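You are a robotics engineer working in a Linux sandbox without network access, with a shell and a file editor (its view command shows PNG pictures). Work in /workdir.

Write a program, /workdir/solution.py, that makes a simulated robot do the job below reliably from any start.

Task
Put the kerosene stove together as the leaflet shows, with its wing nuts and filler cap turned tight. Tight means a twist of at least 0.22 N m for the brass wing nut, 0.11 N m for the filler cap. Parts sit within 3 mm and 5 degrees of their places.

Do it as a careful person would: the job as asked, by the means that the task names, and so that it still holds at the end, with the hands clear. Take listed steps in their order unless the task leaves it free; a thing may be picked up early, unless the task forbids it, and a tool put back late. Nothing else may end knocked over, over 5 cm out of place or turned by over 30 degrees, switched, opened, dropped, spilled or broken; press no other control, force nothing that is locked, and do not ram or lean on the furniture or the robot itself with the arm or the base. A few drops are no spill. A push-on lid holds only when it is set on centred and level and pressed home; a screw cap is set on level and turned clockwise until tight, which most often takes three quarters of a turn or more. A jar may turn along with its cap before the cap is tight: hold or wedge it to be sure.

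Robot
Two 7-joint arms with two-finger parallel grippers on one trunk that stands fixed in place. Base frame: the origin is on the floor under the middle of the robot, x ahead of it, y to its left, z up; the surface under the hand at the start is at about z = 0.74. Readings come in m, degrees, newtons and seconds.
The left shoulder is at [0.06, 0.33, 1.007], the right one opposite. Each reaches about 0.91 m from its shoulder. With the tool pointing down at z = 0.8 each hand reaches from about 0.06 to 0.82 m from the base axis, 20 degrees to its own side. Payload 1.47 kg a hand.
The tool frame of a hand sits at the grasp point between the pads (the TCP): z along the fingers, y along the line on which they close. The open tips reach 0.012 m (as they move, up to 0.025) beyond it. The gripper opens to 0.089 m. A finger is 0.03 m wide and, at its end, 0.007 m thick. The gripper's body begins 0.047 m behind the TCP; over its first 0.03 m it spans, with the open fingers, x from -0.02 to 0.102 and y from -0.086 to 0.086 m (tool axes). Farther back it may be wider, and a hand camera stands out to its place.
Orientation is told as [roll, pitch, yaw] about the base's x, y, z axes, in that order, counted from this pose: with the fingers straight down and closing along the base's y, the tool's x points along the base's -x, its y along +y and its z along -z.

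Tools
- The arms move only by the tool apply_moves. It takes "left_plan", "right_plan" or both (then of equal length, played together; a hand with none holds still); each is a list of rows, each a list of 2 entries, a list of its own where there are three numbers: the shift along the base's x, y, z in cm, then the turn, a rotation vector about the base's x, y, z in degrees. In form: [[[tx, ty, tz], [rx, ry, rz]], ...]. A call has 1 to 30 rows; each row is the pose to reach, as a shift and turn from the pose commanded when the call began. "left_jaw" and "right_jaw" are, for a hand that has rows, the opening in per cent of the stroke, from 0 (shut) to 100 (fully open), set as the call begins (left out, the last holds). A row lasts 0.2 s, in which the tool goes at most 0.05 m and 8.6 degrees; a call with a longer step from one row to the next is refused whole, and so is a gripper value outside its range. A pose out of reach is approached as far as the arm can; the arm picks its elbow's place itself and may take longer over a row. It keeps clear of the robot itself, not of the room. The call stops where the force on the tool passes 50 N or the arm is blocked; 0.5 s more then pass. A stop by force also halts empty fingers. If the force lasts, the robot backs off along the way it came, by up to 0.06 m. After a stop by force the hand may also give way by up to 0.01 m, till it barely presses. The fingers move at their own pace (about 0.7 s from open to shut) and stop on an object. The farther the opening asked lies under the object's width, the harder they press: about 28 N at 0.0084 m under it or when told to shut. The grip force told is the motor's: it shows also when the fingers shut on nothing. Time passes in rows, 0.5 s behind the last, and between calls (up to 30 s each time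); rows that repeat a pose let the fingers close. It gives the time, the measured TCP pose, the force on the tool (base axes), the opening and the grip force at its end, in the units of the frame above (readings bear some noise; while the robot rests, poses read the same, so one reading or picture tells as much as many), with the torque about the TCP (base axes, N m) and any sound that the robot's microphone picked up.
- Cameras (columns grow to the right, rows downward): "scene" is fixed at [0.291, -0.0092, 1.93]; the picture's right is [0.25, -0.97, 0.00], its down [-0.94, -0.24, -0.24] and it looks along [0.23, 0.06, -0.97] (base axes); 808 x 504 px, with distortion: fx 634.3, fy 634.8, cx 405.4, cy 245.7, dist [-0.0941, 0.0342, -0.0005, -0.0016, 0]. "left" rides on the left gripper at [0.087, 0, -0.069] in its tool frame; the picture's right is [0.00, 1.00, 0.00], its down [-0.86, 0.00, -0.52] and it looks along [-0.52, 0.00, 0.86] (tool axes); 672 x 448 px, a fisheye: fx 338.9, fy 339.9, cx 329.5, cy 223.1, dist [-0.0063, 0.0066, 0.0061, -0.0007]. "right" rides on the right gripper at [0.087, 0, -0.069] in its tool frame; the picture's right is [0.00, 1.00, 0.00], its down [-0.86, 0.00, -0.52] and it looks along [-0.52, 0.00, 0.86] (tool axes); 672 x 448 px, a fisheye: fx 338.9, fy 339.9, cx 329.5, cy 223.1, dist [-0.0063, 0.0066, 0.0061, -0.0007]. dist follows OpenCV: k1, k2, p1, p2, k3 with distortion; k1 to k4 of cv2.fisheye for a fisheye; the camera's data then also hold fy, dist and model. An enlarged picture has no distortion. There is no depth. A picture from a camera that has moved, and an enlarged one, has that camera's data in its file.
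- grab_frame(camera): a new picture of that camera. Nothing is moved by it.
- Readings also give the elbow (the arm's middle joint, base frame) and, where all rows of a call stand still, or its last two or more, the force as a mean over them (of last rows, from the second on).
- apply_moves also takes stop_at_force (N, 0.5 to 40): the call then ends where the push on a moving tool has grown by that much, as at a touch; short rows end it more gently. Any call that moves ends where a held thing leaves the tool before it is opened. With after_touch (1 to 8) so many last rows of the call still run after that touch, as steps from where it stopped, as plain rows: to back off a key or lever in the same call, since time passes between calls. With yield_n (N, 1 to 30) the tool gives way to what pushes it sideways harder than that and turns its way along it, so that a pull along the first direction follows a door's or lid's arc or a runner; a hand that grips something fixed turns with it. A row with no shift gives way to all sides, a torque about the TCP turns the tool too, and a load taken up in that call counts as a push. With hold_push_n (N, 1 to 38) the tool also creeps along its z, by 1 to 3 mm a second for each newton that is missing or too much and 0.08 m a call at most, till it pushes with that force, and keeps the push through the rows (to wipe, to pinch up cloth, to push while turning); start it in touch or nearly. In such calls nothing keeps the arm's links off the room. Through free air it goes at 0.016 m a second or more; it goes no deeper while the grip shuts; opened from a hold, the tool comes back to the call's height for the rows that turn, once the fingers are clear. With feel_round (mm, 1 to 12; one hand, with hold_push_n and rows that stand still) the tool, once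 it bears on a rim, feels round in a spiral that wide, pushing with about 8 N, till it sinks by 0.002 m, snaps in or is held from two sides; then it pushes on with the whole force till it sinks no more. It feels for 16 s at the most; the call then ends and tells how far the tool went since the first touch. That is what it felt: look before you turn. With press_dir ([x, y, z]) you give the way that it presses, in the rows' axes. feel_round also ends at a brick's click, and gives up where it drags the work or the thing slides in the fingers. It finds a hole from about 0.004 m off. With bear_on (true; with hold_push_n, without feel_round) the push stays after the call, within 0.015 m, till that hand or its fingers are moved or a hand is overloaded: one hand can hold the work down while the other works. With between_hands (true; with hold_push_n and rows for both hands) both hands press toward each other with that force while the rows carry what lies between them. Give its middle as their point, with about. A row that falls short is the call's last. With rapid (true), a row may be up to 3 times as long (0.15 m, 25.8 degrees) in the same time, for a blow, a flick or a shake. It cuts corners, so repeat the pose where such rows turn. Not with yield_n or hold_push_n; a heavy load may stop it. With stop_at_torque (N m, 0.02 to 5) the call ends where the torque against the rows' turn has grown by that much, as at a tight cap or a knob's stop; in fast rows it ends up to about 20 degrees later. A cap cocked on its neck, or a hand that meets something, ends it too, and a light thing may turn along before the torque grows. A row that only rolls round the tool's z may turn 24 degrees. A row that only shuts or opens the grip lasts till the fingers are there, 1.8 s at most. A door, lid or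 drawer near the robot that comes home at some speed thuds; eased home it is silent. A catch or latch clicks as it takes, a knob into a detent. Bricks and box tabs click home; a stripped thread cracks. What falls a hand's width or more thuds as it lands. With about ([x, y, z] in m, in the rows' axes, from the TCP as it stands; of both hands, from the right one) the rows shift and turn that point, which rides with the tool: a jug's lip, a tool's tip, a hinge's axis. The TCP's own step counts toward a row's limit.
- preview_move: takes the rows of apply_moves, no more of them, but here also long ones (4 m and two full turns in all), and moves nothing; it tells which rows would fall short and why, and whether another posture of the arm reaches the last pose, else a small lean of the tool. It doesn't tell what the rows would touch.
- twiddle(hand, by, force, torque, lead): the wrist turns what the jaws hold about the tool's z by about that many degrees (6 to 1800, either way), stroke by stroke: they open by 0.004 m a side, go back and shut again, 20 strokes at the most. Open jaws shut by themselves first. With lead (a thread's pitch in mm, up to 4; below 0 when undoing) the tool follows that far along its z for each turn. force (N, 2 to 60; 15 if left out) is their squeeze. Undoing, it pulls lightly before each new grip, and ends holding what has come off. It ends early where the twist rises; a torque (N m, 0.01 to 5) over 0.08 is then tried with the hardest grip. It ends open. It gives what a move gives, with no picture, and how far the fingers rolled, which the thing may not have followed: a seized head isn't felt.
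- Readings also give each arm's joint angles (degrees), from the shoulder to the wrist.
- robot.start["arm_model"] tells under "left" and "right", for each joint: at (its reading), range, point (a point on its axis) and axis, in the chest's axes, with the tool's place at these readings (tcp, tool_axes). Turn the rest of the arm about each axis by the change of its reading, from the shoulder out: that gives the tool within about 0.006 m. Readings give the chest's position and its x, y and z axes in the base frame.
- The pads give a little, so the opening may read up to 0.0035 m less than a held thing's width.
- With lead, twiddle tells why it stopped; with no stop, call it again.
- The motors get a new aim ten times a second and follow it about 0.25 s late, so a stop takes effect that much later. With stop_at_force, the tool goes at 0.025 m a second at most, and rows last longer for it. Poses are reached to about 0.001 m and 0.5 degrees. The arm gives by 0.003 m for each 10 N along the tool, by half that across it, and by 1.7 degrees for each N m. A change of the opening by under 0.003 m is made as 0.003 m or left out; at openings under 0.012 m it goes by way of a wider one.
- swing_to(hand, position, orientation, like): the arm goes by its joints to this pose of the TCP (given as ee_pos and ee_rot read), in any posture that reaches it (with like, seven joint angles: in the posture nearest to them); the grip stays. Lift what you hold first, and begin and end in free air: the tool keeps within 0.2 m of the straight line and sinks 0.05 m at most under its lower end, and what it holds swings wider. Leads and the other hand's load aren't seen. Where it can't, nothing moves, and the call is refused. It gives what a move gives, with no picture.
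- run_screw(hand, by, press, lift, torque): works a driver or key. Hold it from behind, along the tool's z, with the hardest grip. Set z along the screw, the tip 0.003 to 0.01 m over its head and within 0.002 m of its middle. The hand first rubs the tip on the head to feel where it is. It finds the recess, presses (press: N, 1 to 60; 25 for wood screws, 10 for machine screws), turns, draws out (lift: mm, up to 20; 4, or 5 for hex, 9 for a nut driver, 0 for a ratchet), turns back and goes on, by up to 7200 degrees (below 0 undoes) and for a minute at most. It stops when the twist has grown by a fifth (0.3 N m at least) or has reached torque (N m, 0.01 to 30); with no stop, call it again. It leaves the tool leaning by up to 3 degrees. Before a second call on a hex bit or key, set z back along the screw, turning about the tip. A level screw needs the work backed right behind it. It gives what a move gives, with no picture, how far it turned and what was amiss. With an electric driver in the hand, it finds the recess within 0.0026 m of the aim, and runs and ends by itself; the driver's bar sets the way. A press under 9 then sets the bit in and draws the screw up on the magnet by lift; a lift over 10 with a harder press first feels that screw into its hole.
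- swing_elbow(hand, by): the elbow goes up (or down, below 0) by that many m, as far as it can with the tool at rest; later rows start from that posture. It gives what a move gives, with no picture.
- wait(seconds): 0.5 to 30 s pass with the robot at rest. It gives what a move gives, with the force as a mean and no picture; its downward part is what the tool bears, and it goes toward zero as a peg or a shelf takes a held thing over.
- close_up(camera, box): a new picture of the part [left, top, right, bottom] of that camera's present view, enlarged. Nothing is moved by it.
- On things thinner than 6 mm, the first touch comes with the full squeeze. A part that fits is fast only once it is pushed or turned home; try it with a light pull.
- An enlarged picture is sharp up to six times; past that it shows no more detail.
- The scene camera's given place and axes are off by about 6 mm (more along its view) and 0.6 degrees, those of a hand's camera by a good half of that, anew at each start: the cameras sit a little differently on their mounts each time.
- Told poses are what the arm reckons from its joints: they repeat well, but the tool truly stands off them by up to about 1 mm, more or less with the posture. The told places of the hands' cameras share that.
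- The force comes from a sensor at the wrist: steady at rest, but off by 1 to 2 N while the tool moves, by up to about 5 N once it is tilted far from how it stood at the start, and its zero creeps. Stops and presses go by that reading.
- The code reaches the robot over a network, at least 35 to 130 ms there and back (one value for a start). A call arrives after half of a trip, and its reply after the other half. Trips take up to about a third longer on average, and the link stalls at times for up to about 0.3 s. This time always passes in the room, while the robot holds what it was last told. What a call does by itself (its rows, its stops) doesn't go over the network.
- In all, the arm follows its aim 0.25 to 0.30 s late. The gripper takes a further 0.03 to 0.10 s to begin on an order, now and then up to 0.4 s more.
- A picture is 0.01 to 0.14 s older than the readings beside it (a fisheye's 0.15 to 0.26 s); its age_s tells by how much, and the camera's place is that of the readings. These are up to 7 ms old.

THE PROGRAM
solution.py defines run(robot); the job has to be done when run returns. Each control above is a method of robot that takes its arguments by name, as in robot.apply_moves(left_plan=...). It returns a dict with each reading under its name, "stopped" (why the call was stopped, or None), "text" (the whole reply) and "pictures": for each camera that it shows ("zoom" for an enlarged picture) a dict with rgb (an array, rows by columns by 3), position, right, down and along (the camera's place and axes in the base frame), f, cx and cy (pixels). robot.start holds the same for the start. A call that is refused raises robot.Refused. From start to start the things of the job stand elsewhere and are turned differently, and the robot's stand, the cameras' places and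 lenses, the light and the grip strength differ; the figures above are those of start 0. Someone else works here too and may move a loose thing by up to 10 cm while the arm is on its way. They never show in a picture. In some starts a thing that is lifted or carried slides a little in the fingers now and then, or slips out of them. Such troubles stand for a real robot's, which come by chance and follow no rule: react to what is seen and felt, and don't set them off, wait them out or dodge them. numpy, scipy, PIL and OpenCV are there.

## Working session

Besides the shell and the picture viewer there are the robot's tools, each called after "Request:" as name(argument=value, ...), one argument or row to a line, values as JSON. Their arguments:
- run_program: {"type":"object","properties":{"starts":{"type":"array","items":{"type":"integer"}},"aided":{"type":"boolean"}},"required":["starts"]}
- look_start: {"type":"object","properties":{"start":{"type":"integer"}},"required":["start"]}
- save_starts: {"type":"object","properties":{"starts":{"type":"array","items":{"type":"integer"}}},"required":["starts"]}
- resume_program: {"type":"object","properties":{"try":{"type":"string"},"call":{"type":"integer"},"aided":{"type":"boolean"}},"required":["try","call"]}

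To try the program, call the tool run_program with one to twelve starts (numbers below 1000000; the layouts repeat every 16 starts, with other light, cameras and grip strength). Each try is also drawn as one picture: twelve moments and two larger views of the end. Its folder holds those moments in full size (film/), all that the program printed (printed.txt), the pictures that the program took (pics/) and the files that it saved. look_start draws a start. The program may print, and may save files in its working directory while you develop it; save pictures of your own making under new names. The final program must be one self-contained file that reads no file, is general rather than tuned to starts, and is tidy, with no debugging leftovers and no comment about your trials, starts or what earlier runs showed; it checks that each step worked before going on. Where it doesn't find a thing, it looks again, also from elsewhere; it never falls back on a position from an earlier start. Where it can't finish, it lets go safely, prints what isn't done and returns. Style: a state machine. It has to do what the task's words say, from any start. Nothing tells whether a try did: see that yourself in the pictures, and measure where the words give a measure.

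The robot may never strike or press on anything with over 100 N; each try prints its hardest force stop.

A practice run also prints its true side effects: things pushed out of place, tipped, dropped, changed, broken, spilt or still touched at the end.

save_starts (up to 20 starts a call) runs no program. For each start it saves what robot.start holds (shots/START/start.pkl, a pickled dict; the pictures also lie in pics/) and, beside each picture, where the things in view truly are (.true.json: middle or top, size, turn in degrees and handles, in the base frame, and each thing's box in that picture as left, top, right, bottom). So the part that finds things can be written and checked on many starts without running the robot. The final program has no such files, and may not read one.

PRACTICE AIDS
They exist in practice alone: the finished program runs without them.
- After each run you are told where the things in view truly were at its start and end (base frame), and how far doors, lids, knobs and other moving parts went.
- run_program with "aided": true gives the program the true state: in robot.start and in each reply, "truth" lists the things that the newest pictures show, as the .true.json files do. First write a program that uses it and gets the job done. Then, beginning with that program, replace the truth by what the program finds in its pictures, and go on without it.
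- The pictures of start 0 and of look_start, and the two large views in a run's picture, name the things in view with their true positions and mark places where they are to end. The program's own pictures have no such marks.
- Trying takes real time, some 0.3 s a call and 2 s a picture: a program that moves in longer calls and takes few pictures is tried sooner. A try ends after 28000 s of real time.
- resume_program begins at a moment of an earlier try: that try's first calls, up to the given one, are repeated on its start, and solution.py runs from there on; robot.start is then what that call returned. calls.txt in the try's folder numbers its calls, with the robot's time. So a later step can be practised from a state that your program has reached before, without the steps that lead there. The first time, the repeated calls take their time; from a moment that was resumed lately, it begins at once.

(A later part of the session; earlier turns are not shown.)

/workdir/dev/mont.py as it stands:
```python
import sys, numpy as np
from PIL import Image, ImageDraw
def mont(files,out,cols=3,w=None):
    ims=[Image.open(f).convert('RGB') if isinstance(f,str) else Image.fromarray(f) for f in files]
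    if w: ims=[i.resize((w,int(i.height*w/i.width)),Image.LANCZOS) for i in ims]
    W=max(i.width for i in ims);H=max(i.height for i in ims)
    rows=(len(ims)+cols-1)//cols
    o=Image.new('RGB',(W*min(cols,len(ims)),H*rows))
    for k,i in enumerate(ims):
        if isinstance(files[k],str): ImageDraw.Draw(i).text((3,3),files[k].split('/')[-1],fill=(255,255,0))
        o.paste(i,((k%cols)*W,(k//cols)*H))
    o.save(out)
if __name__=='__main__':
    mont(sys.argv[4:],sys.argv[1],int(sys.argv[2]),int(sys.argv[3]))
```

```bash
cd /workdir; cat src/g_task.py
```

```text
# ----------------------------------------------------------------------------------------------- the job

WORKSPACE = ((0.16, -0.62), (0.92, 0.74))
STATIONS = (((20, 0.42, 20), (15, 0.62, 35), (-25, 0.62, 35), (-45, 0.44, 20), (-10, 0.40, 15)),
            ((35, 0.36, 5), (30, 0.60, 25), (-5, 0.68, 30), (-42, 0.62, 25), (-30, 0.34, 5)))
PARTS = {"tank": 1, "plate": 1, "pan ring": 1, "chimney": 1, "wide sleeve": 1, "narrow sleeve": 1, "spreader": 1,
         "rack": 1, "cap": 1, "dipstick": 1, "nut": 3}
FOUND = 0.2
PECKS = 1.4 * MM * np.array([(0, 0), (1, 0), (-1, 0), (0, 1), (0, -1), (2, 0), (-2, 0)])
PATIENCE = 8


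class State(Enum):
    SURVEY = "survey"
    SEEK = "seek"
    PLAN = "plan"
    FETCH = "fetch"
    PICK = "pick"
    SLIDE = "slide"
    AIM = "aim"
    INSERT = "insert"
    RELEASE = "release"
    TIGHTEN = "tighten"
    RECOVER = "recover"
    FINISH = "finish"
    END = "end"


def around(point, half):
    return point[:2] - half, point[:2] + half


def edges_of(thing):
    return carry(thing.pose, thing.shape.edges[:, :3])


class Builder:
    """The state machine. Each state is a method that gives the next state or raises Trouble."""

    def __init__(self, robot):
        self.link = Link(robot)
        self.arms = [Arm(self.link, side) for side in ("left", "right")]
        self.bench = Bench(self.arms)
        self.planner = Planner(self.bench)
        self.seats = list(LEAFLET)
        self.placed = None
        self.errand = None
        self.last_seen = None
        self.setbacks = 0
        self.misses = 0

    def run(self, state=State.SURVEY):
        while state is not State.END:
            try:
                state = getattr(self, state.value)()
            except Trouble as trouble:
                print(f"Setback: {trouble}.")
                self.setbacks += 1
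                if state in (State.FETCH, State.PICK, State.AIM, State.INSERT):
                    self.planner.failures.append(self.errand)
                state = State.RECOVER if self.setbacks < PATIENCE + 3 else State.FINISH

    # Looking

    def survey(self):
        """Looks over the table with both hands, sets their cameras right on the tank and finds the parts."""
        for arm in self.arms[::-1]:
            arm.rise(max(0.0, 1.12 - arm.aim[2, 3]))
        for arm in sorted(self.arms, key=lambda arm: -arm.outward * arm.aim[1, 3]):
            arm.swing(arm.rest_pose)
        views = {arm: self.scan(arm) for arm in self.arms}
        found = search("tank", sum(views.values(), []), [], WORKSPACE)
        if not found or found[0][0] < FOUND:
            raise Trouble("the tank isn't to be seen")
        self.bench.things = [found[0][1]]
        for arm in self.arms[::-1]:
            self.calibrate(arm, views[arm])
        self.discover(sum(views.values(), []), WORKSPACE)
        self.bench.stake_out(footprint(*self.bench.things))
        return State.SEEK

    def scan(self, arm):
        views = []
        for heading, radius, pitch in STATIONS[self.setbacks % 2]:
            self.bench.travel(arm, arm.round_shoulder(heading, radius, 1.10, pitch), STROKE)
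            views.append(arm.look())
        if arm.white is None:
            arm.white = table_colour(views)
        for view in views:
            view.white = arm.white
        return views

    def calibrate(self, arm, views):
        """Finds how the hand's camera sits on its mount from views of the tank from several sides."""
        tank = self.bench.tank
        poses, leans = self.bench.viewpoints(arm, tank.middle, (0.26, 0.32))
        poses = poses[(leans < 52) & (poses[:, 2, 3] > HEADROOM)]
        close = []
        if len(poses):
            turns = Rotation.from_matrix(poses[:, :3, :3])
            spins = arm.joints(poses)[0][:, 6]
            chosen = [int(np.argmin(spins))]
            for _ in range(3):
                chosen.append(int(np.argmax(np.min([(turns * turns[index].inv()).magnitude() for index in chosen], 0))))
            for index in sorted(set(chosen), key=lambda index: spins[index]):
                self.bench.travel(arm, poses[index])
                close.append(arm.look(edges_of(tank)))
        pose, mount, match = fit_mount(tank, close + clearest(views, tank.middle + (0, 0, 0.01), []), [], arm.mount)
        if match.share < SEEN:
            raise Trouble(f"the {arm.side} camera doesn't show the tank clearly")
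        tank.pose, arm.mount = pose, mount
        for view in views:
            view.pose = view.told @ mount

    def missing(self):
        return [kind for kind, count in PARTS.items() if len(self.bench.all(kind)) < count]

    def discover(self, views, window):
        """Adds the missing parts that the views show within the window."""
        for kind in self.missing():
            for score, thing in search(kind, views, self.bench.things, window, PARTS[kind] - len(self.bench.all(kind))):
                if score >= FOUND:
                    self.bench.things.append(thing)

    def take_stock(self, rack):
        """Looks at the rack from near by, and notes the wicks in it."""
        for wick in self.bench.contents(rack):
            self.bench.forget(wick)
        views = []
        for arm, pose in self.outlooks(rack.position):
            self.bench.travel(arm, pose, STROKE)
            views.append(arm.look(np.vstack([edges_of(rack), edges_of(rack) + (0, 0, 0.04)])))
        rack.pose = fit_on_table(rack, views, self.bench.others(rack), COARSE)[0]
        for wick in wicks_in(rack, views, self.bench.things):
            self.bench.things.append(wick)
            self.bench.holders[wick] = rack

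    def seek(self):
        """Looks for missing parts: round the place where one was last seen, then over the whole table."""
        place, self.last_seen = self.last_seen, None
        if place is not None:
            views = []
            for arm, pose in self.outlooks(np.r_[place[:2], TABLE]):
                self.bench.travel(arm, pose, STROKE)
                views.append(arm.look())
            self.discover(views, around(place, 0.2))
        if self.missing():
            self.discover([view for arm in self.arms for view in self.scan(arm)], WORKSPACE)
        if len(self.bench.all("wick")) < len(WICK_TUBES):
            for rack in self.bench.all("rack"):
                self.take_stock(rack)
        return State.PLAN

    def outlooks(self, point):
        """Three poses of the nearer hand that show the point from above and from different sides."""
        arm = min(self.arms, key=lambda arm: length(arm.shoulder - point))
        poses, leans = self.bench.viewpoints(arm, point, (0.32, 0.4))
        poses = poses[leans < max(35, leans.min(initial=90) + 10)]
        eyes, chosen = (poses @ CAMERA)[:, :3, 3], []
        for _ in range(min(3, len(poses))):
            apart = np.min([length(eyes - eyes[index]) for index in chosen] or [-length(eyes - point)], 0)
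            chosen.append(int(np.argmax(apart)))
        return [(arm, poses[index]) for index in chosen]

    def relocate(self, thing, view):
        """Searches the view for a thing that isn't where it was; tells whether it was found."""
        others = self.bench.others(thing, *self.bench.contents(thing), *(arm.load.thing for arm in self.arms if arm.load))
        found = search(thing.kind, [view], others, around(thing.position, 0.13))
        if not found or found[0][0] < FOUND + 0.1:
            return False
        pose = found[0][1].pose
        if thing.shape.period:
            turn = bearing(pose[:3, 0]) - bearing(thing.pose[:3, 0])
            pose = pose @ frame(yaw=wrap(turn, thing.shape.period) - turn)
        self.bench.put(thing, pose)
        return True

    def review(self, view, point):
        """Checks the things round the point against the view; tells whether one of them stands elsewhere."""
        moved = False
        for thing in self.bench.others(*self.bench.holders, *(arm.load.thing for arm in self.arms if arm.load)):
            others, before = self.bench.others(thing), thing.position
            if length(before[:2] - point[:2]) < 0.12 + thing.shape.radius and view.inside(view.project(thing.middle)):
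                match = fit(thing, [view], others, reaches=COARSE)[1]
                if match.share < SEEN and self.relocate(thing, view):
                    moved |= length(thing.position - before) > 5 * MM
        return moved

    def lose(self, thing):
        self.last_seen = thing.position
        self.bench.forget(thing)

    # Moving parts

    def plan(self):
        if not self.seats or self.setbacks >= PATIENCE:
            return State.FINISH
        if self.placed:
            return State.TIGHTEN
        if not self.bench.loose(self.seats[0].kind):
            print(f"Looking again for the {self.seats[0].kind}.")
            self.setbacks += 1
            return State.SEEK
        self.errand = self.planner.next_errand(self.seats[0])
        if self.errand.seat is not ON_THE_TABLE:
            self.errand.goal = inverse(self.bench.tank.pose) @ self.errand.goal
        self.misses = 0
        return State.FETCH

    @property
    def target(self):
        """Where the errand's part is to go; a seat goes along with the tank."""
        return self.errand.goal if self.errand.seat is ON_THE_TABLE else self.bench.tank.pose @ self.errand.goal

    def fetch(self):
        """Takes the hand over the part and looks where it really is."""
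        thing, arm, grip = self.errand.thing, self.errand.arm, self.errand.grip
        self.bench.travel(arm, shifted(thing.pose @ grip.pose, z=LIFT), grip.opening)
        if self.review(arm.look(), thing.position):
            return State.PLAN
        pose, match = fit_on_table(thing, [arm.look(edges_of(thing))], self.bench.others(thing), COARSE)
        if match.share < SEEN:
            self.lose(thing)
            raise Trouble(f"the {thing.kind} isn't where it was")
        shift, turn = step_between(thing.pose, pose)
        self.bench.put(thing, pose)
        return State.PICK if length(shift) < 6 * MM and length(turn) < 12 else State.PLAN

    def pick(self):
        thing, arm, grip = self.errand.thing, self.errand.arm, self.errand.grip
        goal = thing.pose @ grip.pose
        arm.settle(shifted(goal, z=LIFT))
        if thing.kind == "plate":
            arm.touch(shifted(goal, z=-5 * MM))
            arm.go(shifted(arm.aim, z=fingertip(grip.width) - fingertip(arm.opening) + 0.3 * MM))
        else:
            arm.touch(goal)
        if arm.aim[2, 3] > goal[2, 3] + 2.5 * MM:
            raise Trouble(f"the hand met something on its way down to the {thing.kind}")
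        arm.set_jaws(0)
        held = inverse(arm.pose) @ thing.pose
        held[1, 3] = inverse(grip.pose)[1, 3]
        arm.load = Load(thing, held, grip)
        if not arm.holding:
            arm.load = None
            raise Trouble(f"the fingers didn't close on the {thing.kind}")
        if thing.kind in SLID:
            return State.SLIDE
        stopped = arm.follow([shifted(arm.aim, z=LIFT * share) for share in (0.05, 0.15, 0.3, 0.5, 0.75, 1, 1)])
        if stopped or not arm.holding:
            if not arm.holding:
                arm.load = None
            raise Trouble(f"the {thing.kind} didn't come up with the hand")
        self.bench.holders.pop(thing, None)
        return State.AIM

    def slide(self):
        """Draws the tank or the rack along the table."""
        thing, arm = self.errand.thing, self.errand.arm
        load, arm.load = arm.load, None
        shift = self.target[:2, 3] - thing.position[:2]
        stopped = arm.go(shifted(arm.aim, *shift), step=5 * MM, stop_at_force=25)
        self.bench.put(thing, frame((*(arm.pose @ load.pose)[:2, 3] - thing.position[:2], 0)) @ thing.pose)
        arm.set_jaws(load.grip.opening)
        arm.rise(LIFT)
        pose, match = fit_on_table(thing, [arm.look(edges_of(thing))], self.bench.others(thing), COARSE)
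        if match.share >= SEEN:
            self.bench.put(thing, pose)
        if stopped:
            raise Trouble(f"the {thing.kind} wouldn't slide ({stopped})")
        return State.PLAN

    def aim(self):
        """Carries the part over its place, and looks how it sits in the fingers and where the tank stands."""
        thing, arm, seat, tank = self.errand.thing, self.errand.arm, self.errand.seat, self.bench.tank
        clear = max(seat.hover, 236 - seat.level) if seat is not ON_THE_TABLE else seat.hover
        heights = np.linspace(clear, seat.hover, 8) * MM
        above = [shifted(self.target @ inverse(arm.load.pose), z=height) for height in heights]
        self.bench.travel(arm, next((pose for pose in above if arm.room(pose) > 2), above[-1]))
        thing.pose = arm.pose @ arm.load.pose
        view = arm.look()
        if seat is not ON_THE_TABLE:
            pose, match = fit(tank, [view], self.bench.others(tank), reaches=COARSE)
            if match.share < SEEN:
                if not self.relocate(tank, view):
                    raise Trouble("the tank isn't where it was")
                raise Trouble("the tank was moved")
            self.bench.put(tank, pose)
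            self.bench.move(arm, shifted(self.target @ inverse(arm.load.pose), z=seat.hover * MM))
        thing.pose = arm.pose @ arm.load.pose
        mouth = edges_of(thing.at(shifted(self.target, z=seat.entry * MM)))
        view = arm.look(np.vstack([edges_of(thing), mouth]))
        self.look_at_load(arm, view)
        if seat is not ON_THE_TABLE:
            self.look_at_tank(view)
        return State.INSERT

    def look_at_load(self, arm, view):
        """Notes how the part sits in the fingers: as it was taken unless the view shows that it has slid."""
        thing, others = arm.load.thing, self.bench.others(arm.load.thing)
        pads = arm.pose @ frame((0, 0, fingertip(arm.opening) - 6 * MM))
        pose, match = fit(thing, [view], others, (0.7 * MM, 0.5 * MM, 0.5 * MM, 1.5, 1.5, 1), pads)
        shift, turn = step_between(thing.pose, pose)
        if match.share < 0.55 or length(shift) > 2.5 * MM or length(turn) > 3:
            starts = [pads @ frame((x * MM, 0, z * MM), pitch=pitch) @ inverse(pads) @ thing.pose
                      for x, z in ((0, 0), (0, 5), (-4, 0), (4, 0)) for pitch in (0, -8, 8, -16, 16)]
            slid, better = best_fit(thing, starts, [view], others, (2 * MM, 0.5 * MM, 3 * MM, 2, 8, 2), pads, COARSE)
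            if better.share > match.share:
                pose, match = slid, better
        if match.share < SEEN or not arm.holding:
            raise Trouble(f"the {thing.kind} isn't to be seen in the fingers")
        thing.pose, arm.load.pose = pose, inverse(arm.pose) @ pose

    def look_at_tank(self, view):
        tank = self.bench.tank
        pose, match = fit(tank, [view], self.bench.others(tank), (2 * MM, 2 * MM, 0.1 * MM, 0.03, 0.03, 0.1))
        if match.share >= SEEN:
            self.bench.put(tank, pose)

    def insert(self):
        """Lowers the part by feel; where it lands on a rim, tries again a little to the side."""
        thing, arm, seat = self.errand.thing, self.errand.arm, self.errand.seat
        home = self.target @ inverse(arm.load.pose)
        if self.planner.effort(arm, shifted(home, z=seat.rest)[None], arm.opening, 0, [])[0] == np.inf:
            raise Trouble(f"the {thing.kind} sits so askew that the hand can't set it right")
        for peck in carry(frame(yaw=arm.yaw), np.c_[PECKS, 0 * PECKS[:, 0]]):
            arm.settle(shifted(home, *peck[:2], (seat.entry + 6) * MM))
            touched = arm.touch(shifted(home, *peck[:2], (-3 if seat.drop is None else seat.drop) * MM))
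            if not arm.holding:
                raise Trouble(f"the {thing.kind} slipped out of the fingers")
            if not touched or arm.pose[2, 3] - home[2, 3] < seat.inside * MM:
                return State.RELEASE
            arm.go(shifted(arm.aim, z=home[2, 3] + (seat.entry + 6) * MM - arm.aim[2, 3]), step=0.015)
        raise Trouble(f"the {thing.kind} doesn't go into its place")

    def release(self):
        """Lets go, and looks whether the part sits in its place."""
        thing, arm, seat = self.errand.thing, self.errand.arm, self.errand.seat
        arm.set_jaws(arm.load.grip.release)
        arm.load = None
        thing.pose = shifted(self.target, z=seat.thread.slack * MM if seat.thread else 0)
        arm.rise(min(0.06, seat.hover * MM - seat.rest))
        if seat is ON_THE_TABLE:
            return State.PLAN
        spread = (0.7 * MM, 0.7 * MM, 3 * MM, 1.5, 1.5, 5)
        pose, match = fit(thing, [arm.look(edges_of(thing))], self.bench.others(thing), spread, reaches=COARSE)
        shift = step_between(thing.pose, pose)[0]
        if match.share < SEEN or length(shift[:2]) > 2.5 * MM or abs(shift[2]) > (8 if seat.thread else 3) * MM:
            print(f"DOUBT {thing.kind}")
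        self.bench.holders[thing] = self.bench.tank
        if seat.thread:
            self.placed = thing
        else:
            self.tick_off()
        return State.PLAN

    def tick_off(self):
        print(f"Done: {self.seats.pop(0).kind}.")
        self.placed, self.setbacks = None, 0

    # Screwing

    def tighten(self):
        """Screws the cap or a nut down stroke by stroke until the wrist feels that it is tight."""
        thing, seat, tank = self.placed, self.seats[0], self.bench.tank
        thread = seat.thread
        tips = thread.tips * MM + fingertip(8 * MM if thread.winged else 2 * thing.shape.radius)

        def tool(yaw, rise=0.0):
            return tool_pose(thing.position + (0, 0, tips + rise), yaw=yaw)

        def first_yaw():
            return high - (high - bearing(thing.pose[:3, 0])) % 180 if thread.winged else high

        arm, high, low = self.planner.turning_room(thing, tool(0, 2 * MM)[:3, 3], thread)
        self.bench.travel(arm, tool(first_yaw(), 0.02), thread.wide * MM)
        self.look_at_tank(arm.look(edges_of(thing) + np.resize([[0.02], [-0.02]], (len(thing.shape.edges), 1))))
        clearing = 2.5 * MM if thread.winged else 0
        arm.settle(tool(first_yaw(), 0.02))
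        if arm.touch(tool(first_yaw(), clearing)):
            raise Trouble(f"the hand met something on its way down to the {thing.kind}")
        home, zero, turned, stroke = (tank.pose @ seat.pose())[2, 3], arm.reading("wrist_torque")[2], 0, 0
        while turned < 360 * (thread.slack / thread.pitch + 3):
            start = first_yaw()
            arm.set_jaws(thread.shut * MM)
            if thread.winged and (stroke % 4 == 0 or thing.position[2] < home + 1.5 * MM):
                arm.touch(tool(start, -6 * MM), 3)
                thing.pose = shifted(thing.pose, z=arm.pose[2, 3] - tool(start, -0.7 * MM)[2, 3])
            near_home = thing.position[2] < home + 1.5 * MM or not thread.winged
            tight, angle = self.screw_in(arm, tool(start, 0 if thread.winged else -0.5 * MM), min(start - low, 190),
                                         11 if near_home else 22, zero + thread.torque)
            arm.set_jaws(thread.wide * MM)
            sunk = min(thread.pitch * MM * angle / 360, max(0.0, thing.position[2] - home))
            thing.pose = frame(thing.position - (0, 0, sunk), yaw=start - angle + 9)
            if tight:
                arm.rise(0.04)
                if thing.position[2] > home + 3 * MM:
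                    raise Trouble(f"the {thing.kind} jams before it is down")
                self.tick_off()
                return State.PLAN
            if arm.roll(tool(start - angle, clearing), start - angle - first_yaw(), 22):
                raise Trouble(f"the hand was stopped while turning back over the {thing.kind}")
            turned, stroke = turned + max(angle, 30), stroke + 1
        raise Trouble(f"the {thing.kind} turns without getting tight")

    @staticmethod
    def screw_in(arm, start, limit, pace, torque):
        """Turns clockwise, in small steps once the twist grows; gives whether it got tight, and the angle turned."""
        angle, slack = 0.0, 0
        while angle < limit - 1:
            if slack:
                step, options = min(3, limit - angle), {}
            else:
                step, options = limit - angle, {"stop_at_torque": 0.1}
            stopped = arm.roll(start @ frame(yaw=angle), step, pace, **options)
            if length(arm.reading("ft_force")) > 25 or (stopped and not options and angle == 0):
                raise Trouble("the hand is blocked while turning")
            angle += (wrap(tool_angles(start)[2] - angle - step / 2 - arm.yaw) + step / 2) if stopped else step
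            twist_felt = arm.reading("wrist_torque")[2]
            if twist_felt >= torque:
                return True, angle
            slack = 5 if twist_felt > 0.1 or (stopped and options) else max(0, slack - 1)
        return False, angle

    # Getting out of trouble

    def recover(self):
        """Takes the hands away from the work, and tries the errand again or puts the part down."""
        for arm in self.arms:
            if arm.load and not arm.holding:
                arm.load.thing.pose = arm.pose @ arm.load.pose
                self.lose(arm.load.thing)
                arm.load = None
            if not arm.load and not arm.is_at(arm.rest_pose):
                arm.set_jaws(min(STROKE, arm.opening + 10 * MM))
            if arm.aim[2, 3] < HEADROOM + 0.1:
                arm.rise(0.06)
        if not self.bench.things:
            return State.SURVEY
        arm = next((arm for arm in self.arms if arm.load), None)
        if not arm:
            return State.SEEK if self.last_seen is not None else State.PLAN
        if arm.twisted:
            self.bench.park(arm)
        self.misses += 1
        if self.setbacks >= PATIENCE or (self.misses >= 2 and arm.load.thing.kind != "wick"):
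            self.errand = self.planner.set_down(arm) or self.errand
        return State.AIM

    def finish(self):
        """Lets go of whatever is still held, takes the hands clear and tells what isn't done."""
        for arm in self.arms:
            try:
                if arm.load:
                    arm.touch(shifted(arm.aim, z=TABLE - arm.aim[2, 3]))
                    arm.set_jaws(arm.load.grip.release)
                    arm.load = None
                    arm.rise(LIFT)
                self.bench.park(arm)
            except Trouble as trouble:
                print(f"Setback: {trouble}.")
        left = ", ".join(seat.kind for seat in self.seats)
        print(f"Not done: {left}." if left else "The stove is put together.")
        return State.END


def run(robot):
    Builder(robot).run()
```

```bash
cd /workdir; cat dev/rv.py; echo ------; cat dev/fitprof.py; echo -----; cat dev/last.sh dev/seg.sh; ls runs/028_start0 | head -20; ls runs/028_start0/pics | wc -l; ls runs/028_start5/pics | wc -l; ls runs/014_start16/pics | wc -l; ls runs/027_start0/pics | wc -l; du -sh runs shots; df -h . | tail -1; nproc
```

```text
# views of a run, by call number, rebuilt from its log and pics
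import sys, json, glob, re, os, pickle
sys.path.insert(0,'/workdir/dev')
from lib import *
from PIL import Image
from mont import mont
np.set_printoptions(precision=2,suppress=True,linewidth=170)
def desc(p): return f"[{(p[:3,3]*1000).round(1)} | {Rotation.from_matrix(p[:3,:3]).as_euler('xyz',degrees=True).round(1)}]"
def pose_of(t):
    a,b=t.split('|'); return frame(np.array(a.split(','),float)/1000,*np.array(b.split(','),float))
class Run:
    def __init__(s,name):
        s.d=d='/workdir/runs/'+name; s.log=open(d+'/log.txt').read().splitlines()
        calls=[int(l.split()[0]) for l in open(d+'/calls.txt') if l.split()[-1] in('grab_frame','close_up')]
        files=[f[:-4] for f in sorted(glob.glob(d+'/pics/*.png'),key=lambda f:int(os.path.basename(f).split('_')[0])) if not os.path.basename(f).startswith('000_')]
        s.files=dict(zip(calls,files)); s.calls=calls; s.moves=[]; s.mounts={}; side=None
        for l in s.log:
            m=re.match(r'#(\d+) t\d+ ([lr])\S* .*?P(\S+) R(\S+) .* w([\d.]+)/',l)
            if m: side=m[2]; s.moves.append((int(m[1]),side,tool_pose(np.array(m[3].split(','),float)/1000,*np.array(m[4].split(','),float)),float(m[5])/1000))
            m=re.match(r'\s*mount \[(.*?)\] \[(.*?)\]',l)
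            if m: s.mounts[side]=pose_of(m[2]); s.tank=pose_of(m[1])
        s.white={}
        if len(calls)>=10:
            for k,cs in (('l',calls[:5]),('r',calls[5:10])): s.white[k]=table_colour([s.view(c) for c in cs])
    def view(s,n):
        f=s.files[n]; j=json.load(open(f+'.json')); j['rgb']=np.array(Image.open(f+'.png').convert('RGB')); j.setdefault('f',j.get('fx'))
        _,side,pose,w=[m for m in s.moves if m[0]<n][-1]
        return View(j,Thing('hand',hand_shape(w),pose),s.mounts.get(side,np.eye(4)),s.white.get(side))
    def survey(s): return [s.view(c) for c in s.calls[:10]]
def draw(v,things,others=(),scale=1):
    im=cv2.resize(v.rgb,None,fx=scale,fy=scale,interpolation=cv2.INTER_CUBIC)
    for t in things:
        e=v.visible_edges(t,[o for o in others if o is not t])
        for u in v.project(carry(t.pose,e[:,:3])): cv2.circle(im,tuple((((u+0.5)*scale-0.5)*16).round().astype(int).tolist()),18,(0,255,255),-1,cv2.LINE_AA,4)
    return im
------
from rv import *
R=Run('028_start0')
def hand_at(n): return [m for m in R.moves if m[0]<=n][-1][2]
def closing(after): return next(int(l.split()[0][1:]) for l in R.log if l.startswith('#') and ' jaw=0 ' in l and int(l.split()[0][1:])>after)
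def optimise(kind,shape,base,cases,steps=(-1,1,-.4,.4,-.15,.15)):
    def run(k):
        out=[];ps=[];S=shape(**k)
        for v,p,sp in cases:
            t=Thing(kind,S,p); S.reach=1e3
            q,m=fit(t,[v],[],sp,frame(t.middle),FINE)
            t.pose=q; e=v.visible_edges(t,[]); placed=inverse(v.pose)@q
            px,n,f,sc=v.trace(placed,e,0.5*MM); err=dot(px-v.pixels(carry(placed,e[:,:3])),n)/sc*1000
            out.append(np.minimum(np.abs(np.where(f,err,1)),0.35).mean()); ps.append(t)
        return np.array(out),ps
    best=run(base)[0].mean(); print('before',run(base)[0])
    for it in range(2):
        for k in base:
            for d in steps:
                t={**base,k:round(base[k]+d,2)}; e=run(t)[0].mean()
                if e<best-0.001: best,base=e,t
    o,ps=run(base); print(base,o)
    for t,(v,p,_) in zip(ps,cases): d=step_between(p,t.pose); print((d[0]*1000).round(1),d[1].round(1),end=' ; ')
    print(); return [draw(v,[t]) for (v,_,_),t in zip(cases,ps)]
T=(2*MM,2*MM,0.2*MM,1.5,1.5,.1); H=(1*MM,1*MM,.5*MM,2,2,2)
def wick(r=4,rt=3.9,zt=59,band=51,rf=3.2,zf=1.5):
    return Shape([Tube(4,0,2,58.5),Tube(3,0,0,60)],[circle(r,band)],[Flank((r,r),(3,band-1)),Flank((rt,rt),(band+1,zt-1)),Shoulder((rt,50),(rt,zt),(0,zt+1)),Shoulder((0,0),(rf,0),(r,zf)),Shoulder((rf,0),(r,zf),(r,50))])
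cases=[]
for f,h,xy in zip((54,73,95,133),(62,84,106,144),((374,499.5),(372.6,467.8),(370.6,436.3),(367.7,372.4))):
    t=Thing('wick',SHAPES['wick'],frame(np.r_[xy,748]*MM)); p=fit_on_table(t,[R.view(f)],[],COARSE)[0]
    cases+=[(R.view(f),p,T),(R.view(h),R.view(h).hand.pose@inverse(hand_at(closing(f)))@p,H)]
for c,i in((70,0),(92,1)): cases.append((R.view(c),R.tank@LEAFLET[i].pose(),T))
ims=optimise('wick',wick,dict(r=4,rt=3.9,zt=59,band=51,rf=3.2,zf=1.5),cases)[:2]
def cap(r=15.2,zt=16,rt=14.3,H=17):
    return Shape([Tube(15,0,0,H-1)],[circle(r,0),circle(rt,H)],[Flank((r,r),(2,14)),Shoulder((r,0),(r,zt),(rt,H))])
t=Thing('cap',SHAPES['cap'],frame((.3455,.1911,.74))); p=fit_on_table(t,[R.view(204)],[],COARSE)[0]
cases=[(R.view(204),p,(2*MM,2*MM,.1*MM,.01,.01,.1)),(R.view(215),R.view(215).hand.pose@inverse(hand_at(210))@p,(MM,MM,.3*MM,.5,.5,.5)),(R.view(220),shifted(R.tank@LEAFLET[7].pose(),z=.0045),(MM,MM,MM,.5,.5,.1))]
ims+=optimise('cap',cap,dict(r=15.2,zt=16,rt=14.3,H=17),cases)[:2]
def nut(rb=7.5,rt=6.5,h=9,ri=3.15,w=1.7,X=17,Z=18,x0=5.5,zl=8.5):
    prof=[(x0,h),(7.5,15),(10,Z-.5),(13,Z),(X-1,Z-1.5),(X,13),(15,zl),(7.5,3)]
    wing=lambda yaw:[polyline(*[(x, y, z) for x, z in prof], yaw=yaw, step=1.5) for y in (-w, w)]
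    return Shape(SHAPES['nut'].solids,[circle(rb,0),circle(rt,h),circle(ri,h),*wing(0),*wing(180)],[Flank((rb-.1,rt+.1),(1,8))],period=180,step=4*MM)
cases=[]
for f,h in((384,394),(434,442),(531,542),(616,624)):
    g=hand_at(closing(f)); 
    t=Thing('nut',SHAPES['nut'],frame(carry(g,np.array([[0,0,.021]]))[0]*(1,1,0)+(0,0,.74),yaw=tool_angles(g)[2])); p,m=best_fit(t,[t.pose@frame((x*MM,0,0)) for x in(0,-3,3)],[R.view(f)],[],ON_TABLE,None,COARSE)
    cases+=[(R.view(f),p,(2*MM,2*MM,.1*MM,.01,.01,3)),(R.view(h),R.view(h).hand.pose@inverse(g)@p,(MM,MM,.3*MM,1,1,1))]
ims+=optimise('nut',nut,dict(rb=7.5,rt=6.5,h=9,ri=3.15,w=1.7,X=17,Z=18,x0=5.5,zl=8.5),cases,(-.5,.5,-.2,.2))[:2]
mont(ims,'/workdir/v/a.png',3,480)
-----
#!/bin/bash
# last.sh [grep pattern] : log of the newest run, without joints
d=${D:-$(ls -d /workdir/runs/* | tail -1)}; echo $d; grep -E "${1:-.}" $d/log.txt | sed -E 's/ *\| q .*//; s/ +/ /g' | cut -c1-${2:-200}
#!/bin/bash
# seg.sh dir from to [width]: log between call numbers
awk -v a=$2 -v b=$3 '/^#[0-9]+ /{n=substr($1,2)+0} n>=a&&n<=b' /workdir/runs/$1/log.txt | sed -E 's/ *\| q .*//; s/ +/ /g; s/-0\.0+([, ])/0\1/g; s/([ ,RFTdrs])0\.0+([, ])/\10\2/g' | grep -vE "${X:-^$}" | cut -c1-${4:-140}
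calls.txt
film.png
log.txt
o0051_take_stock_rack.jpg
o0054_fetch_wick.jpg
o0060_aim_tank.jpg
o0062_look_at_load_wick.jpg
o0062_look_at_tank_tank.jpg
o0070_release_wick.jpg
o0073_fetch_wick.jpg
o0082_aim_tank.jpg
o0084_look_at_load_wick.jpg
o0084_look_at_tank_tank.jpg
o0092_release_wick.jpg
o0095_fetch_wick.jpg
o0104_aim_tank.jpg
o0106_look_at_load_wick.jpg
o0106_look_at_tank_tank.jpg
o0111_release_wick.jpg
o0114_fetch_wick.jpg
0
0
0
0
392M	runs
69M	shots
/dev/vda        252G  1.9G   80G   3% /
2ls: cannot access 'runs/028_start0/pics': No such file or directory
ls: cannot access 'runs/028_start5/pics': No such file or directory
ls: cannot access 'runs/014_start16/pics': No such file or directory
ls: cannot access 'runs/027_start0/pics': No such file or directory
```

```bash
cd /workdir; grep -n "Done: nut\|== tighten\|Setback" runs/028_start0/log.txt | head -20; echo; X='^==|^ fit' dev/seg.sh 028_start0 462 530 150 | head -80
```

```text
301:== tighten cap real 765
554:>> Setback: the fingers didn't close on the plate.
619:== tighten nut real 1710
689:>> Done: nut.
697:>> Setback: the nut isn't where it was.
736:== tighten nut real 2448
802:>> Done: nut.
835:== tighten nut real 3019
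914:>> Setback: the hand was stopped while turning back over the nut.
919:== tighten nut real 3609
927:>> Setback: the hand met something on its way down to the nut.
932:== tighten nut real 3625
940:>> Setback: the hand met something on its way down to the nut.
945:== tighten nut real 3641
953:>> Setback: the hand met something on its way down to the nut.
958:== tighten nut real 3657
963:>> Setback: the hand met something on its way down to the nut.
968:== tighten nut real 3671
976:>> Setback: the hand met something on its way down to the nut.
981:== tighten nut real 3690

#462 t772 l1 jaw=8.99 P656.0,205.5,974.7 R0.3,-0.1,-112.7 F0,0.8,-0.7 T-0.11,0,0.00 w8.3/0
#463 t775 l11 torque=0.1 P656.3,205.8,972.7 R0.2,0,58.4 F-0.2,0.7,-0.4 T-0.05,0.02,0.02 w8.3/1
#464 t777 l1 jaw=44.9 P656.3,205.8,972.7 R0.2,0,58.5 F0.1,0.4,-0.4 T-0.05,0.01,-0.01 w40.3/0
#465 t780 l11 P655.8,205.9,974.4 R0.2,0,-112.3 F0,0.8,-0.3 T-0.12,-0.01,0 w40.3/0
#466 t780 l1 jaw=8.99 P655.7,205.9,974.6 R0.2,0,-112.4 F-0.1,0.8,-0.5 T-0.10,-0.01,0 w8.3/0
#467 t785 l11 torque=0.1 P656.1,205.9,972.0 R0.2,0.1,58.5 F0,0.6,-0.4 T-0.08,0,0.00 w8.0/0
#468 t786 l1 jaw=44.9 P656.1,205.9,972.0 R0.2,0.1,58.5 F0.1,0.6,-0.4 T-0.08,0,-0.01 w40.0/0
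#469 t789 l11 P656.4,205.5,974.2 R0.4,0,-112.3 F0,0.6,-0.6 T-0.07,-0.01,-0.01 w40.0/0
#470 t790 l1 jaw=8.99 P656.5,205.6,974.2 R0.4,0,-112.4 F-0.1,0.7,-0.6 T-0.07,-0.02,-0.01 w8.0/0
#471 t791 l2 force=3 P657.1,205.7,970.9 R0.4,0,-112.4 F0.1,0.9,0.4 T-0.10,0.06,-0.01 w8.0/0 the force on the tool chan
#472 t794 l11 torque=0.1 P655.8,205.5,971.9 R-0.3,-0.1,58.2 F1.3,0.2,-0.2 T-0.04,-0.05,0.02 w8.3/1
#473 t795 l1 jaw=44.9 P655.9,205.5,971.8 R0,0.2,58.3 F-0.1,1.0,-0.5 T-0.12,-0.01,0 w40.0/0
#474 t798 l11 P655.3,206.2,973.6 R0,0.0,-112.7 F0.2,0.7,-0.5 T-0.08,0.01,-0.01 w40.0/0
#475 t799 l1 jaw=8.99 P655.3,206.2,973.6 R0,0.0,-112.8 F0.2,0.7,-0.4 T-0.09,0.02,0 w8.3/0
#476 t803 l11 torque=0.1 P655.5,205.6,971.3 R-0.4,0,58.0 F0.9,0.2,-0.1 T-0.12,-0.01,0.01 w9.0/0
#477 t804 l1 jaw=44.9 P655.4,205.9,971.0 R-0.4,0,58.1 F0.2,0.7,-0.3 T-0.08,0.02,0 w39.7/0
#478 t807 l11 P655.8,205.9,973.4 R-0.2,0,-112.6 F0.1,0.9,-0.4 T-0.12,0.02,0 w39.7/0
#479 t808 l1 jaw=8.99 P655.8,205.9,973.4 R-0.2,0,-112.7 F0.1,0.8,-0.5 T-0.11,0.01,0 w7.0/0
#480 t812 l11 torque=0.1 P655.7,205.6,970.3 R-0.2,-0.1,58.2 F0.6,0.3,-0.6 T-0.09,0.03,0.01 w7.7/0
#481 t813 l1 jaw=44.9 P655.7,205.6,970.3 R-0.2,-0.1,58.2 F0.3,0.8,-0.7 T-0.10,0.04,0 w39.7/0
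#482 t816 l11 P655.5,205.4,973.0 R-0.1,0.1,-112.7 F-0.1,0.9,-0.2 T-0.12,-0.03,-0.01 w39.7/0
#483 t818 l1 jaw=8.99 P655.5,205.4,973.0 R-0.1,0.1,-112.8 F-0.1,1.0,-0.3 T-0.13,-0.03,-0.01 w6.7/0
#484 t822 l11 torque=0.1 P655.9,205.5,970.2 R-0.1,0,58.2 F0.8,0.9,-0.2 T-0.09,-0.03,0.02 w7.0/1
#485 t823 l1 jaw=44.9 P655.8,206.3,970.2 R-0.1,0,58.2 F0,0.9,-0.1 T-0.11,0.01,0 w40.3/0
#486 t826 l11 P655.9,206.0,972.4 R-0.1,0.2,-112.7 F-0.1,1.2,-0.4 T-0.16,-0.02,0 w40.3/0
#487 t828 l1 jaw=8.99 P655.9,206.0,972.3 R-0.1,0.2,-112.8 F-0.2,1.1,-0.3 T-0.14,-0.03,0 w9.0/0
#488 t829 l2 force=3 P656.5,206.0,968.9 R-0.1,0.2,-112.8 F-0.1,0.9,0.1 T-0.10,0,0.00 w8.3/0 the force on the tool chan
#489 t832 l11 torque=0.1 P656.3,205.8,969.9 R-0.1,-0.3,58.0 F0.7,1.0,-0.4 T-0.09,-0.03,0.02 w8.0/1
#490 t833 l1 jaw=44.9 P656.3,205.8,969.9 R-0.1,-0.3,58.1 F0,0.7,-0.4 T-0.09,-0.02,-0.01 w40.0/0
#491 t836 l11 P656.2,206.5,971.5 R0,-0.3,-112.7 F0.3,1.0,-0.6 T-0.12,0.05,-0.01 w40.0/0
#492 t837 l1 jaw=8.99 P656.2,206.4,971.5 R0,-0.3,-112.8 F0.3,1.0,-0.6 T-0.13,0.06,0 w8.0/0
#493 t838 l2 force=3 P656.4,206.6,968.5 R0,-0.3,-112.8 F-0.1,0.6,-0.1 T-0.08,0.01,0 w8.0/0 the force on the tool chan
#494 t841 l11 torque=0.1 P655.8,205.3,969.0 R-0.1,0.2,58.4 F-0.4,1.3,-0.4 T-0.07,0.02,0.02 w8.3/1
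#495 t842 l1 jaw=44.9 P655.8,205.3,969.1 R-0.1,0.2,58.4 F0,0.5,-0.2 T-0.07,0,0.00 w40.3/0
#496 t845 l11 P656.2,205.2,971.1 R0.2,0.2,-112.7 F0.2,1.0,-0.4 T-0.13,0.04,0 w40.3/0
#497 t846 l1 jaw=8.99 P656.3,205.3,971.1 R0.2,0.2,-112.7 F0.3,1.1,-0.4 T-0.14,0.04,0 w9.0/0
#498 t848 l2 force=3 P656.4,205.5,968.0 R0.2,0.2,-112.7 F-0.3,0.9,0.2 T-0.11,-0.01,0 w9.0/0 the force on the tool chan
#499 t854 l20 torque=0.1 P655.9,205.6,968.2 R-0.3,-0.3,58.4 F-0.4,1.0,-0.4 T-0.08,0.02,0.01 w5.8/9
#500 t855 l1 jaw=44.9 P655.9,205.6,968.2 R-0.3,-0.3,58.4 F0.1,0.7,-0.4 T-0.08,0.01,-0.01 w40.0/0
#501 t858 l11 P655.9,205.1,970.5 R-0.4,-0.1,-112.6 F0,0.7,-0.5 T-0.08,0.01,-0.01 w40.0/0
#502 t859 l1 jaw=8.99 P655.9,205.1,970.5 R-0.4,-0.1,-112.7 F0.1,0.8,-0.6 T-0.10,0.01,-0.01 w8.0/0
#503 t860 l2 force=3 P656.3,205.3,967.4 R-0.4,-0.1,-112.7 F0,0.8,0.3 T-0.08,0.04,0 w8.0/0 the force on the tool chan
#504 t865 l20 torque=0.1 P656.3,206.3,968.1 R0,-0.1,58.2 F0.1,0.9,-0.4 T-0.09,0.01,0.02 w8.3/1
#505 t866 l1 jaw=44.9 P656.3,206.4,968.1 R0,-0.1,58.2 F0.1,0.8,-0.4 T-0.09,0.01,-0.01 w40.3/0
#506 t869 l11 P656.5,206.4,970.1 R0.1,0,-112.6 F0.2,0.6,-0.3 T-0.06,0.03,-0.01 w40.3/0
#507 t870 l1 jaw=8.99 P656.5,206.5,970.0 R0.1,0,-112.7 F0.2,0.5,-0.3 T-0.06,0.02,-0.01 w9.0/0
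#508 t871 l2 force=3 P656.5,206.4,966.8 R0,0.0,-112.7 F-0.3,0.7,0.1 T-0.09,-0.01,-0.01 w9.0/0 the force on the tool chan
#509 t874 l20 torque=0.1 P657.3,206.3,967.9 R-0.1,0,-171.9 F0.3,2.0,-0.2 T-0.07,0,-0.02 w5.8/10 the torque grew by the amo
#510 t875 l3 P657.0,206.2,967.9 R-0.1,0.3,-175.2 F2.6,1.7,-0.4 T-0.05,-0.04,-0.01 w5.8/10
#511 t876 l3 P657.0,206.2,967.9 R-0.1,0.1,-177.9 F3.4,1.5,-0.6 T-0.10,0.03,0.18 w6.1/10
#512 t878 l3 P656.9,206.2,967.9 R-0.1,0.2,179.5 F2.9,1.3,-0.6 T-0.14,-0.03,0.27 w6.1/10
#513 t879 l3 P656.9,206.2,968.0 R0,0.0,176.6 F3.0,0.8,-0.3 T-0.07,-0.10,0.31 w6.7/10
#514 t880 l3 P656.8,206.2,968.0 R0,0.2,173.4 F3.1,1.4,-0.2 T-0.11,-0.05,0.33 w7.0/12
#515 t882 l3 P656.8,206.2,968.1 R0.1,0,170.6 F0.8,1.4,-0.4 T-0.08,-0.11,0.37 w7.7/12
#516 t883 l1 jaw=44.9 P656.3,205.9,967.9 R0.1,0,170.1 F0.3,0.8,-0.3 T-0.11,0.03,0 w39.7/0
#517 t884 l3 P656.5,205.7,1007.4 R0.1,0,170.1 F0,0.9,-0.8 T-0.11,-0.01,-0.01 w39.7/0
>> Done: nut.
 errand nut left seat 1.5 0,-0,-120 -> -0,0,136 cpu 0
#518 t888 l14 jaw=29.2 P359.4,0,861.6 R0.2,-0.2,-120.0 F0.1,0.7,-0.3 T-0.08,0,-0.01 w25.6/0
>> Setback: the nut isn't where it was.
#521 t889 l1 jaw=40 P359.6,0,861.8 R0.2,-0.2,-120.0 F0.1,0.7,-0.3 T-0.07,0,-0.01 w35.5/0
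#522 t891 l5 P359.5,-0.6,922.1 R0.2,-0.2,-120.0 F0,0.9,-0.5 T-0.12,0,-0.01 w35.5/0
#523 t896 l22 jaw=100 P356.1,-23.1,958.2 R-0.2,15.0,79.7 F-0.3,0.7,-0.6 T-0.09,-0.04,0.02 w88.3/0
#525 t902 l25 jaw=100 P380.6,118.5,1013.5 R0.2,0.1,-100.1 F-0.2,1.0,-0.4 T-0.13,-0.03,0 w88.3/0
#527 t905 l12 jaw=100 P479.6,-0.9,1012.9 R-0.1,-0.2,179.9 F-0.5,0.7,-0.6 T-0.08,-0.07,-0.01 w88.3/0
 search discover nut [(0.5, '[359.4,-3.1,740.0 | 0,0.0,49.9]')]
 errand nut left seat 1.5 0,0,50 -> -0,0,136 cpu 0
#529 t911 l22 jaw=29.2 P359.1,-3.0,862.5 R0,-0.1,49.7 F0.2,0.6,-0.2 T-0.08,0.03,0 w25.9/0
```

```bash
cd /workdir; grep -hE "^  (fit|best_fit|fit_on_table) " runs/028_start0/log.txt runs/028_start5/log.txt | awk '{k=$2" "$3; m=$4; if($4!~/^M/){k=k" "$4; m=$5}; sub(/M\(/,"",m); sub(/,.*/,"",m); a[k]=a[k]" "m} END{for(k in a) print k":"a[k]}' | sort | cut -c1-200
```

```text
aim tank: 0.71 0.64 0.67 0.73 0.76 0.75 0.68 0.88 0.81 0.84 0.84 0.78 0.55 0.64 0.50 0.63 0.80 0.72 0.87 0.79 0.84 0.83
fetch cap: 0.88
fetch chimney: 0.91
fetch dipstick: 0.72 0.02 0.05 0.00 0.46
fetch narrow sleeve: 0.77
fetch nut: 0.52 0.86 0.86 0.39 0.84 0.89
fetch plate: 0.81 0.76
fetch spreader: 1.00
fetch wick: 0.81 0.85 0.80 0.81 0.83 0.82 0.83 0.85 0.84 0.80 0.78 0.85
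fetch wide sleeve: 0.90
look_at_load cap: 0.98
look_at_load chimney: 0.87
look_at_load dipstick: 0.50 0.63
look_at_load narrow sleeve: 0.87
look_at_load nut: 0.59 0.95 0.89 0.92 0.96
look_at_load plate: 0.75
look_at_load spreader: 0.98
look_at_load wick: 0.80 0.85 0.75 0.88 0.75 0.82 0.71 0.84 0.84 0.83 0.82 0.87
look_at_load wide sleeve: 0.94
look_at_tank tank: 0.78 0.92 0.88 0.88 0.82 0.88 0.76 0.93 0.83 0.86 0.94 0.96 0.74 0.55 0.97 0.91 1.00 1.00 0.68 1.00 0.15 0.36 0.36 0.18 0.11 0.27 0.29 0.86 0.93 0.86 0.91 0.87 0.90
release cap: 0.81
release chimney: 0.83
release dipstick: 0.46
release narrow sleeve: 0.91
release nut: 0.95 0.96 0.97
release plate: 0.73
release spreader: 0.91
release wick: 0.83 0.84 0.00 0.83 0.90 0.85 0.00 0.96 0.90 0.86 0.98 0.91
release wide sleeve: 0.95
review cap: 0.92
review chimney: 0.79 0.71
review dipstick: 0.54 0.56 0.14 0.21 0.12 0.40 0.12 0.22 0.11 0.40 0.09
review narrow sleeve: 0.68
review nut: 0.87 0.73 0.84 0.86 0.81 0.59 0.84 0.84 0.85 0.89 0.45 0.84 0.76 0.76 0.71 0.83 0.88
review pan ring: 0.49 0.79
review plate: 0.71 0.67 0.59 0.68 0.17 0.72 0.62 0.63 0.64
review rack: 0.58 0.77 0.74 0.82 0.69 0.73 0.55 0.64 0.70 0.47 0.78 0.92 0.87 0.94 0.99 0.92
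review spreader: 0.76 0.98
review wide sleeve: 0.69 0.90
take_stock rack: 0.49 0.51
```

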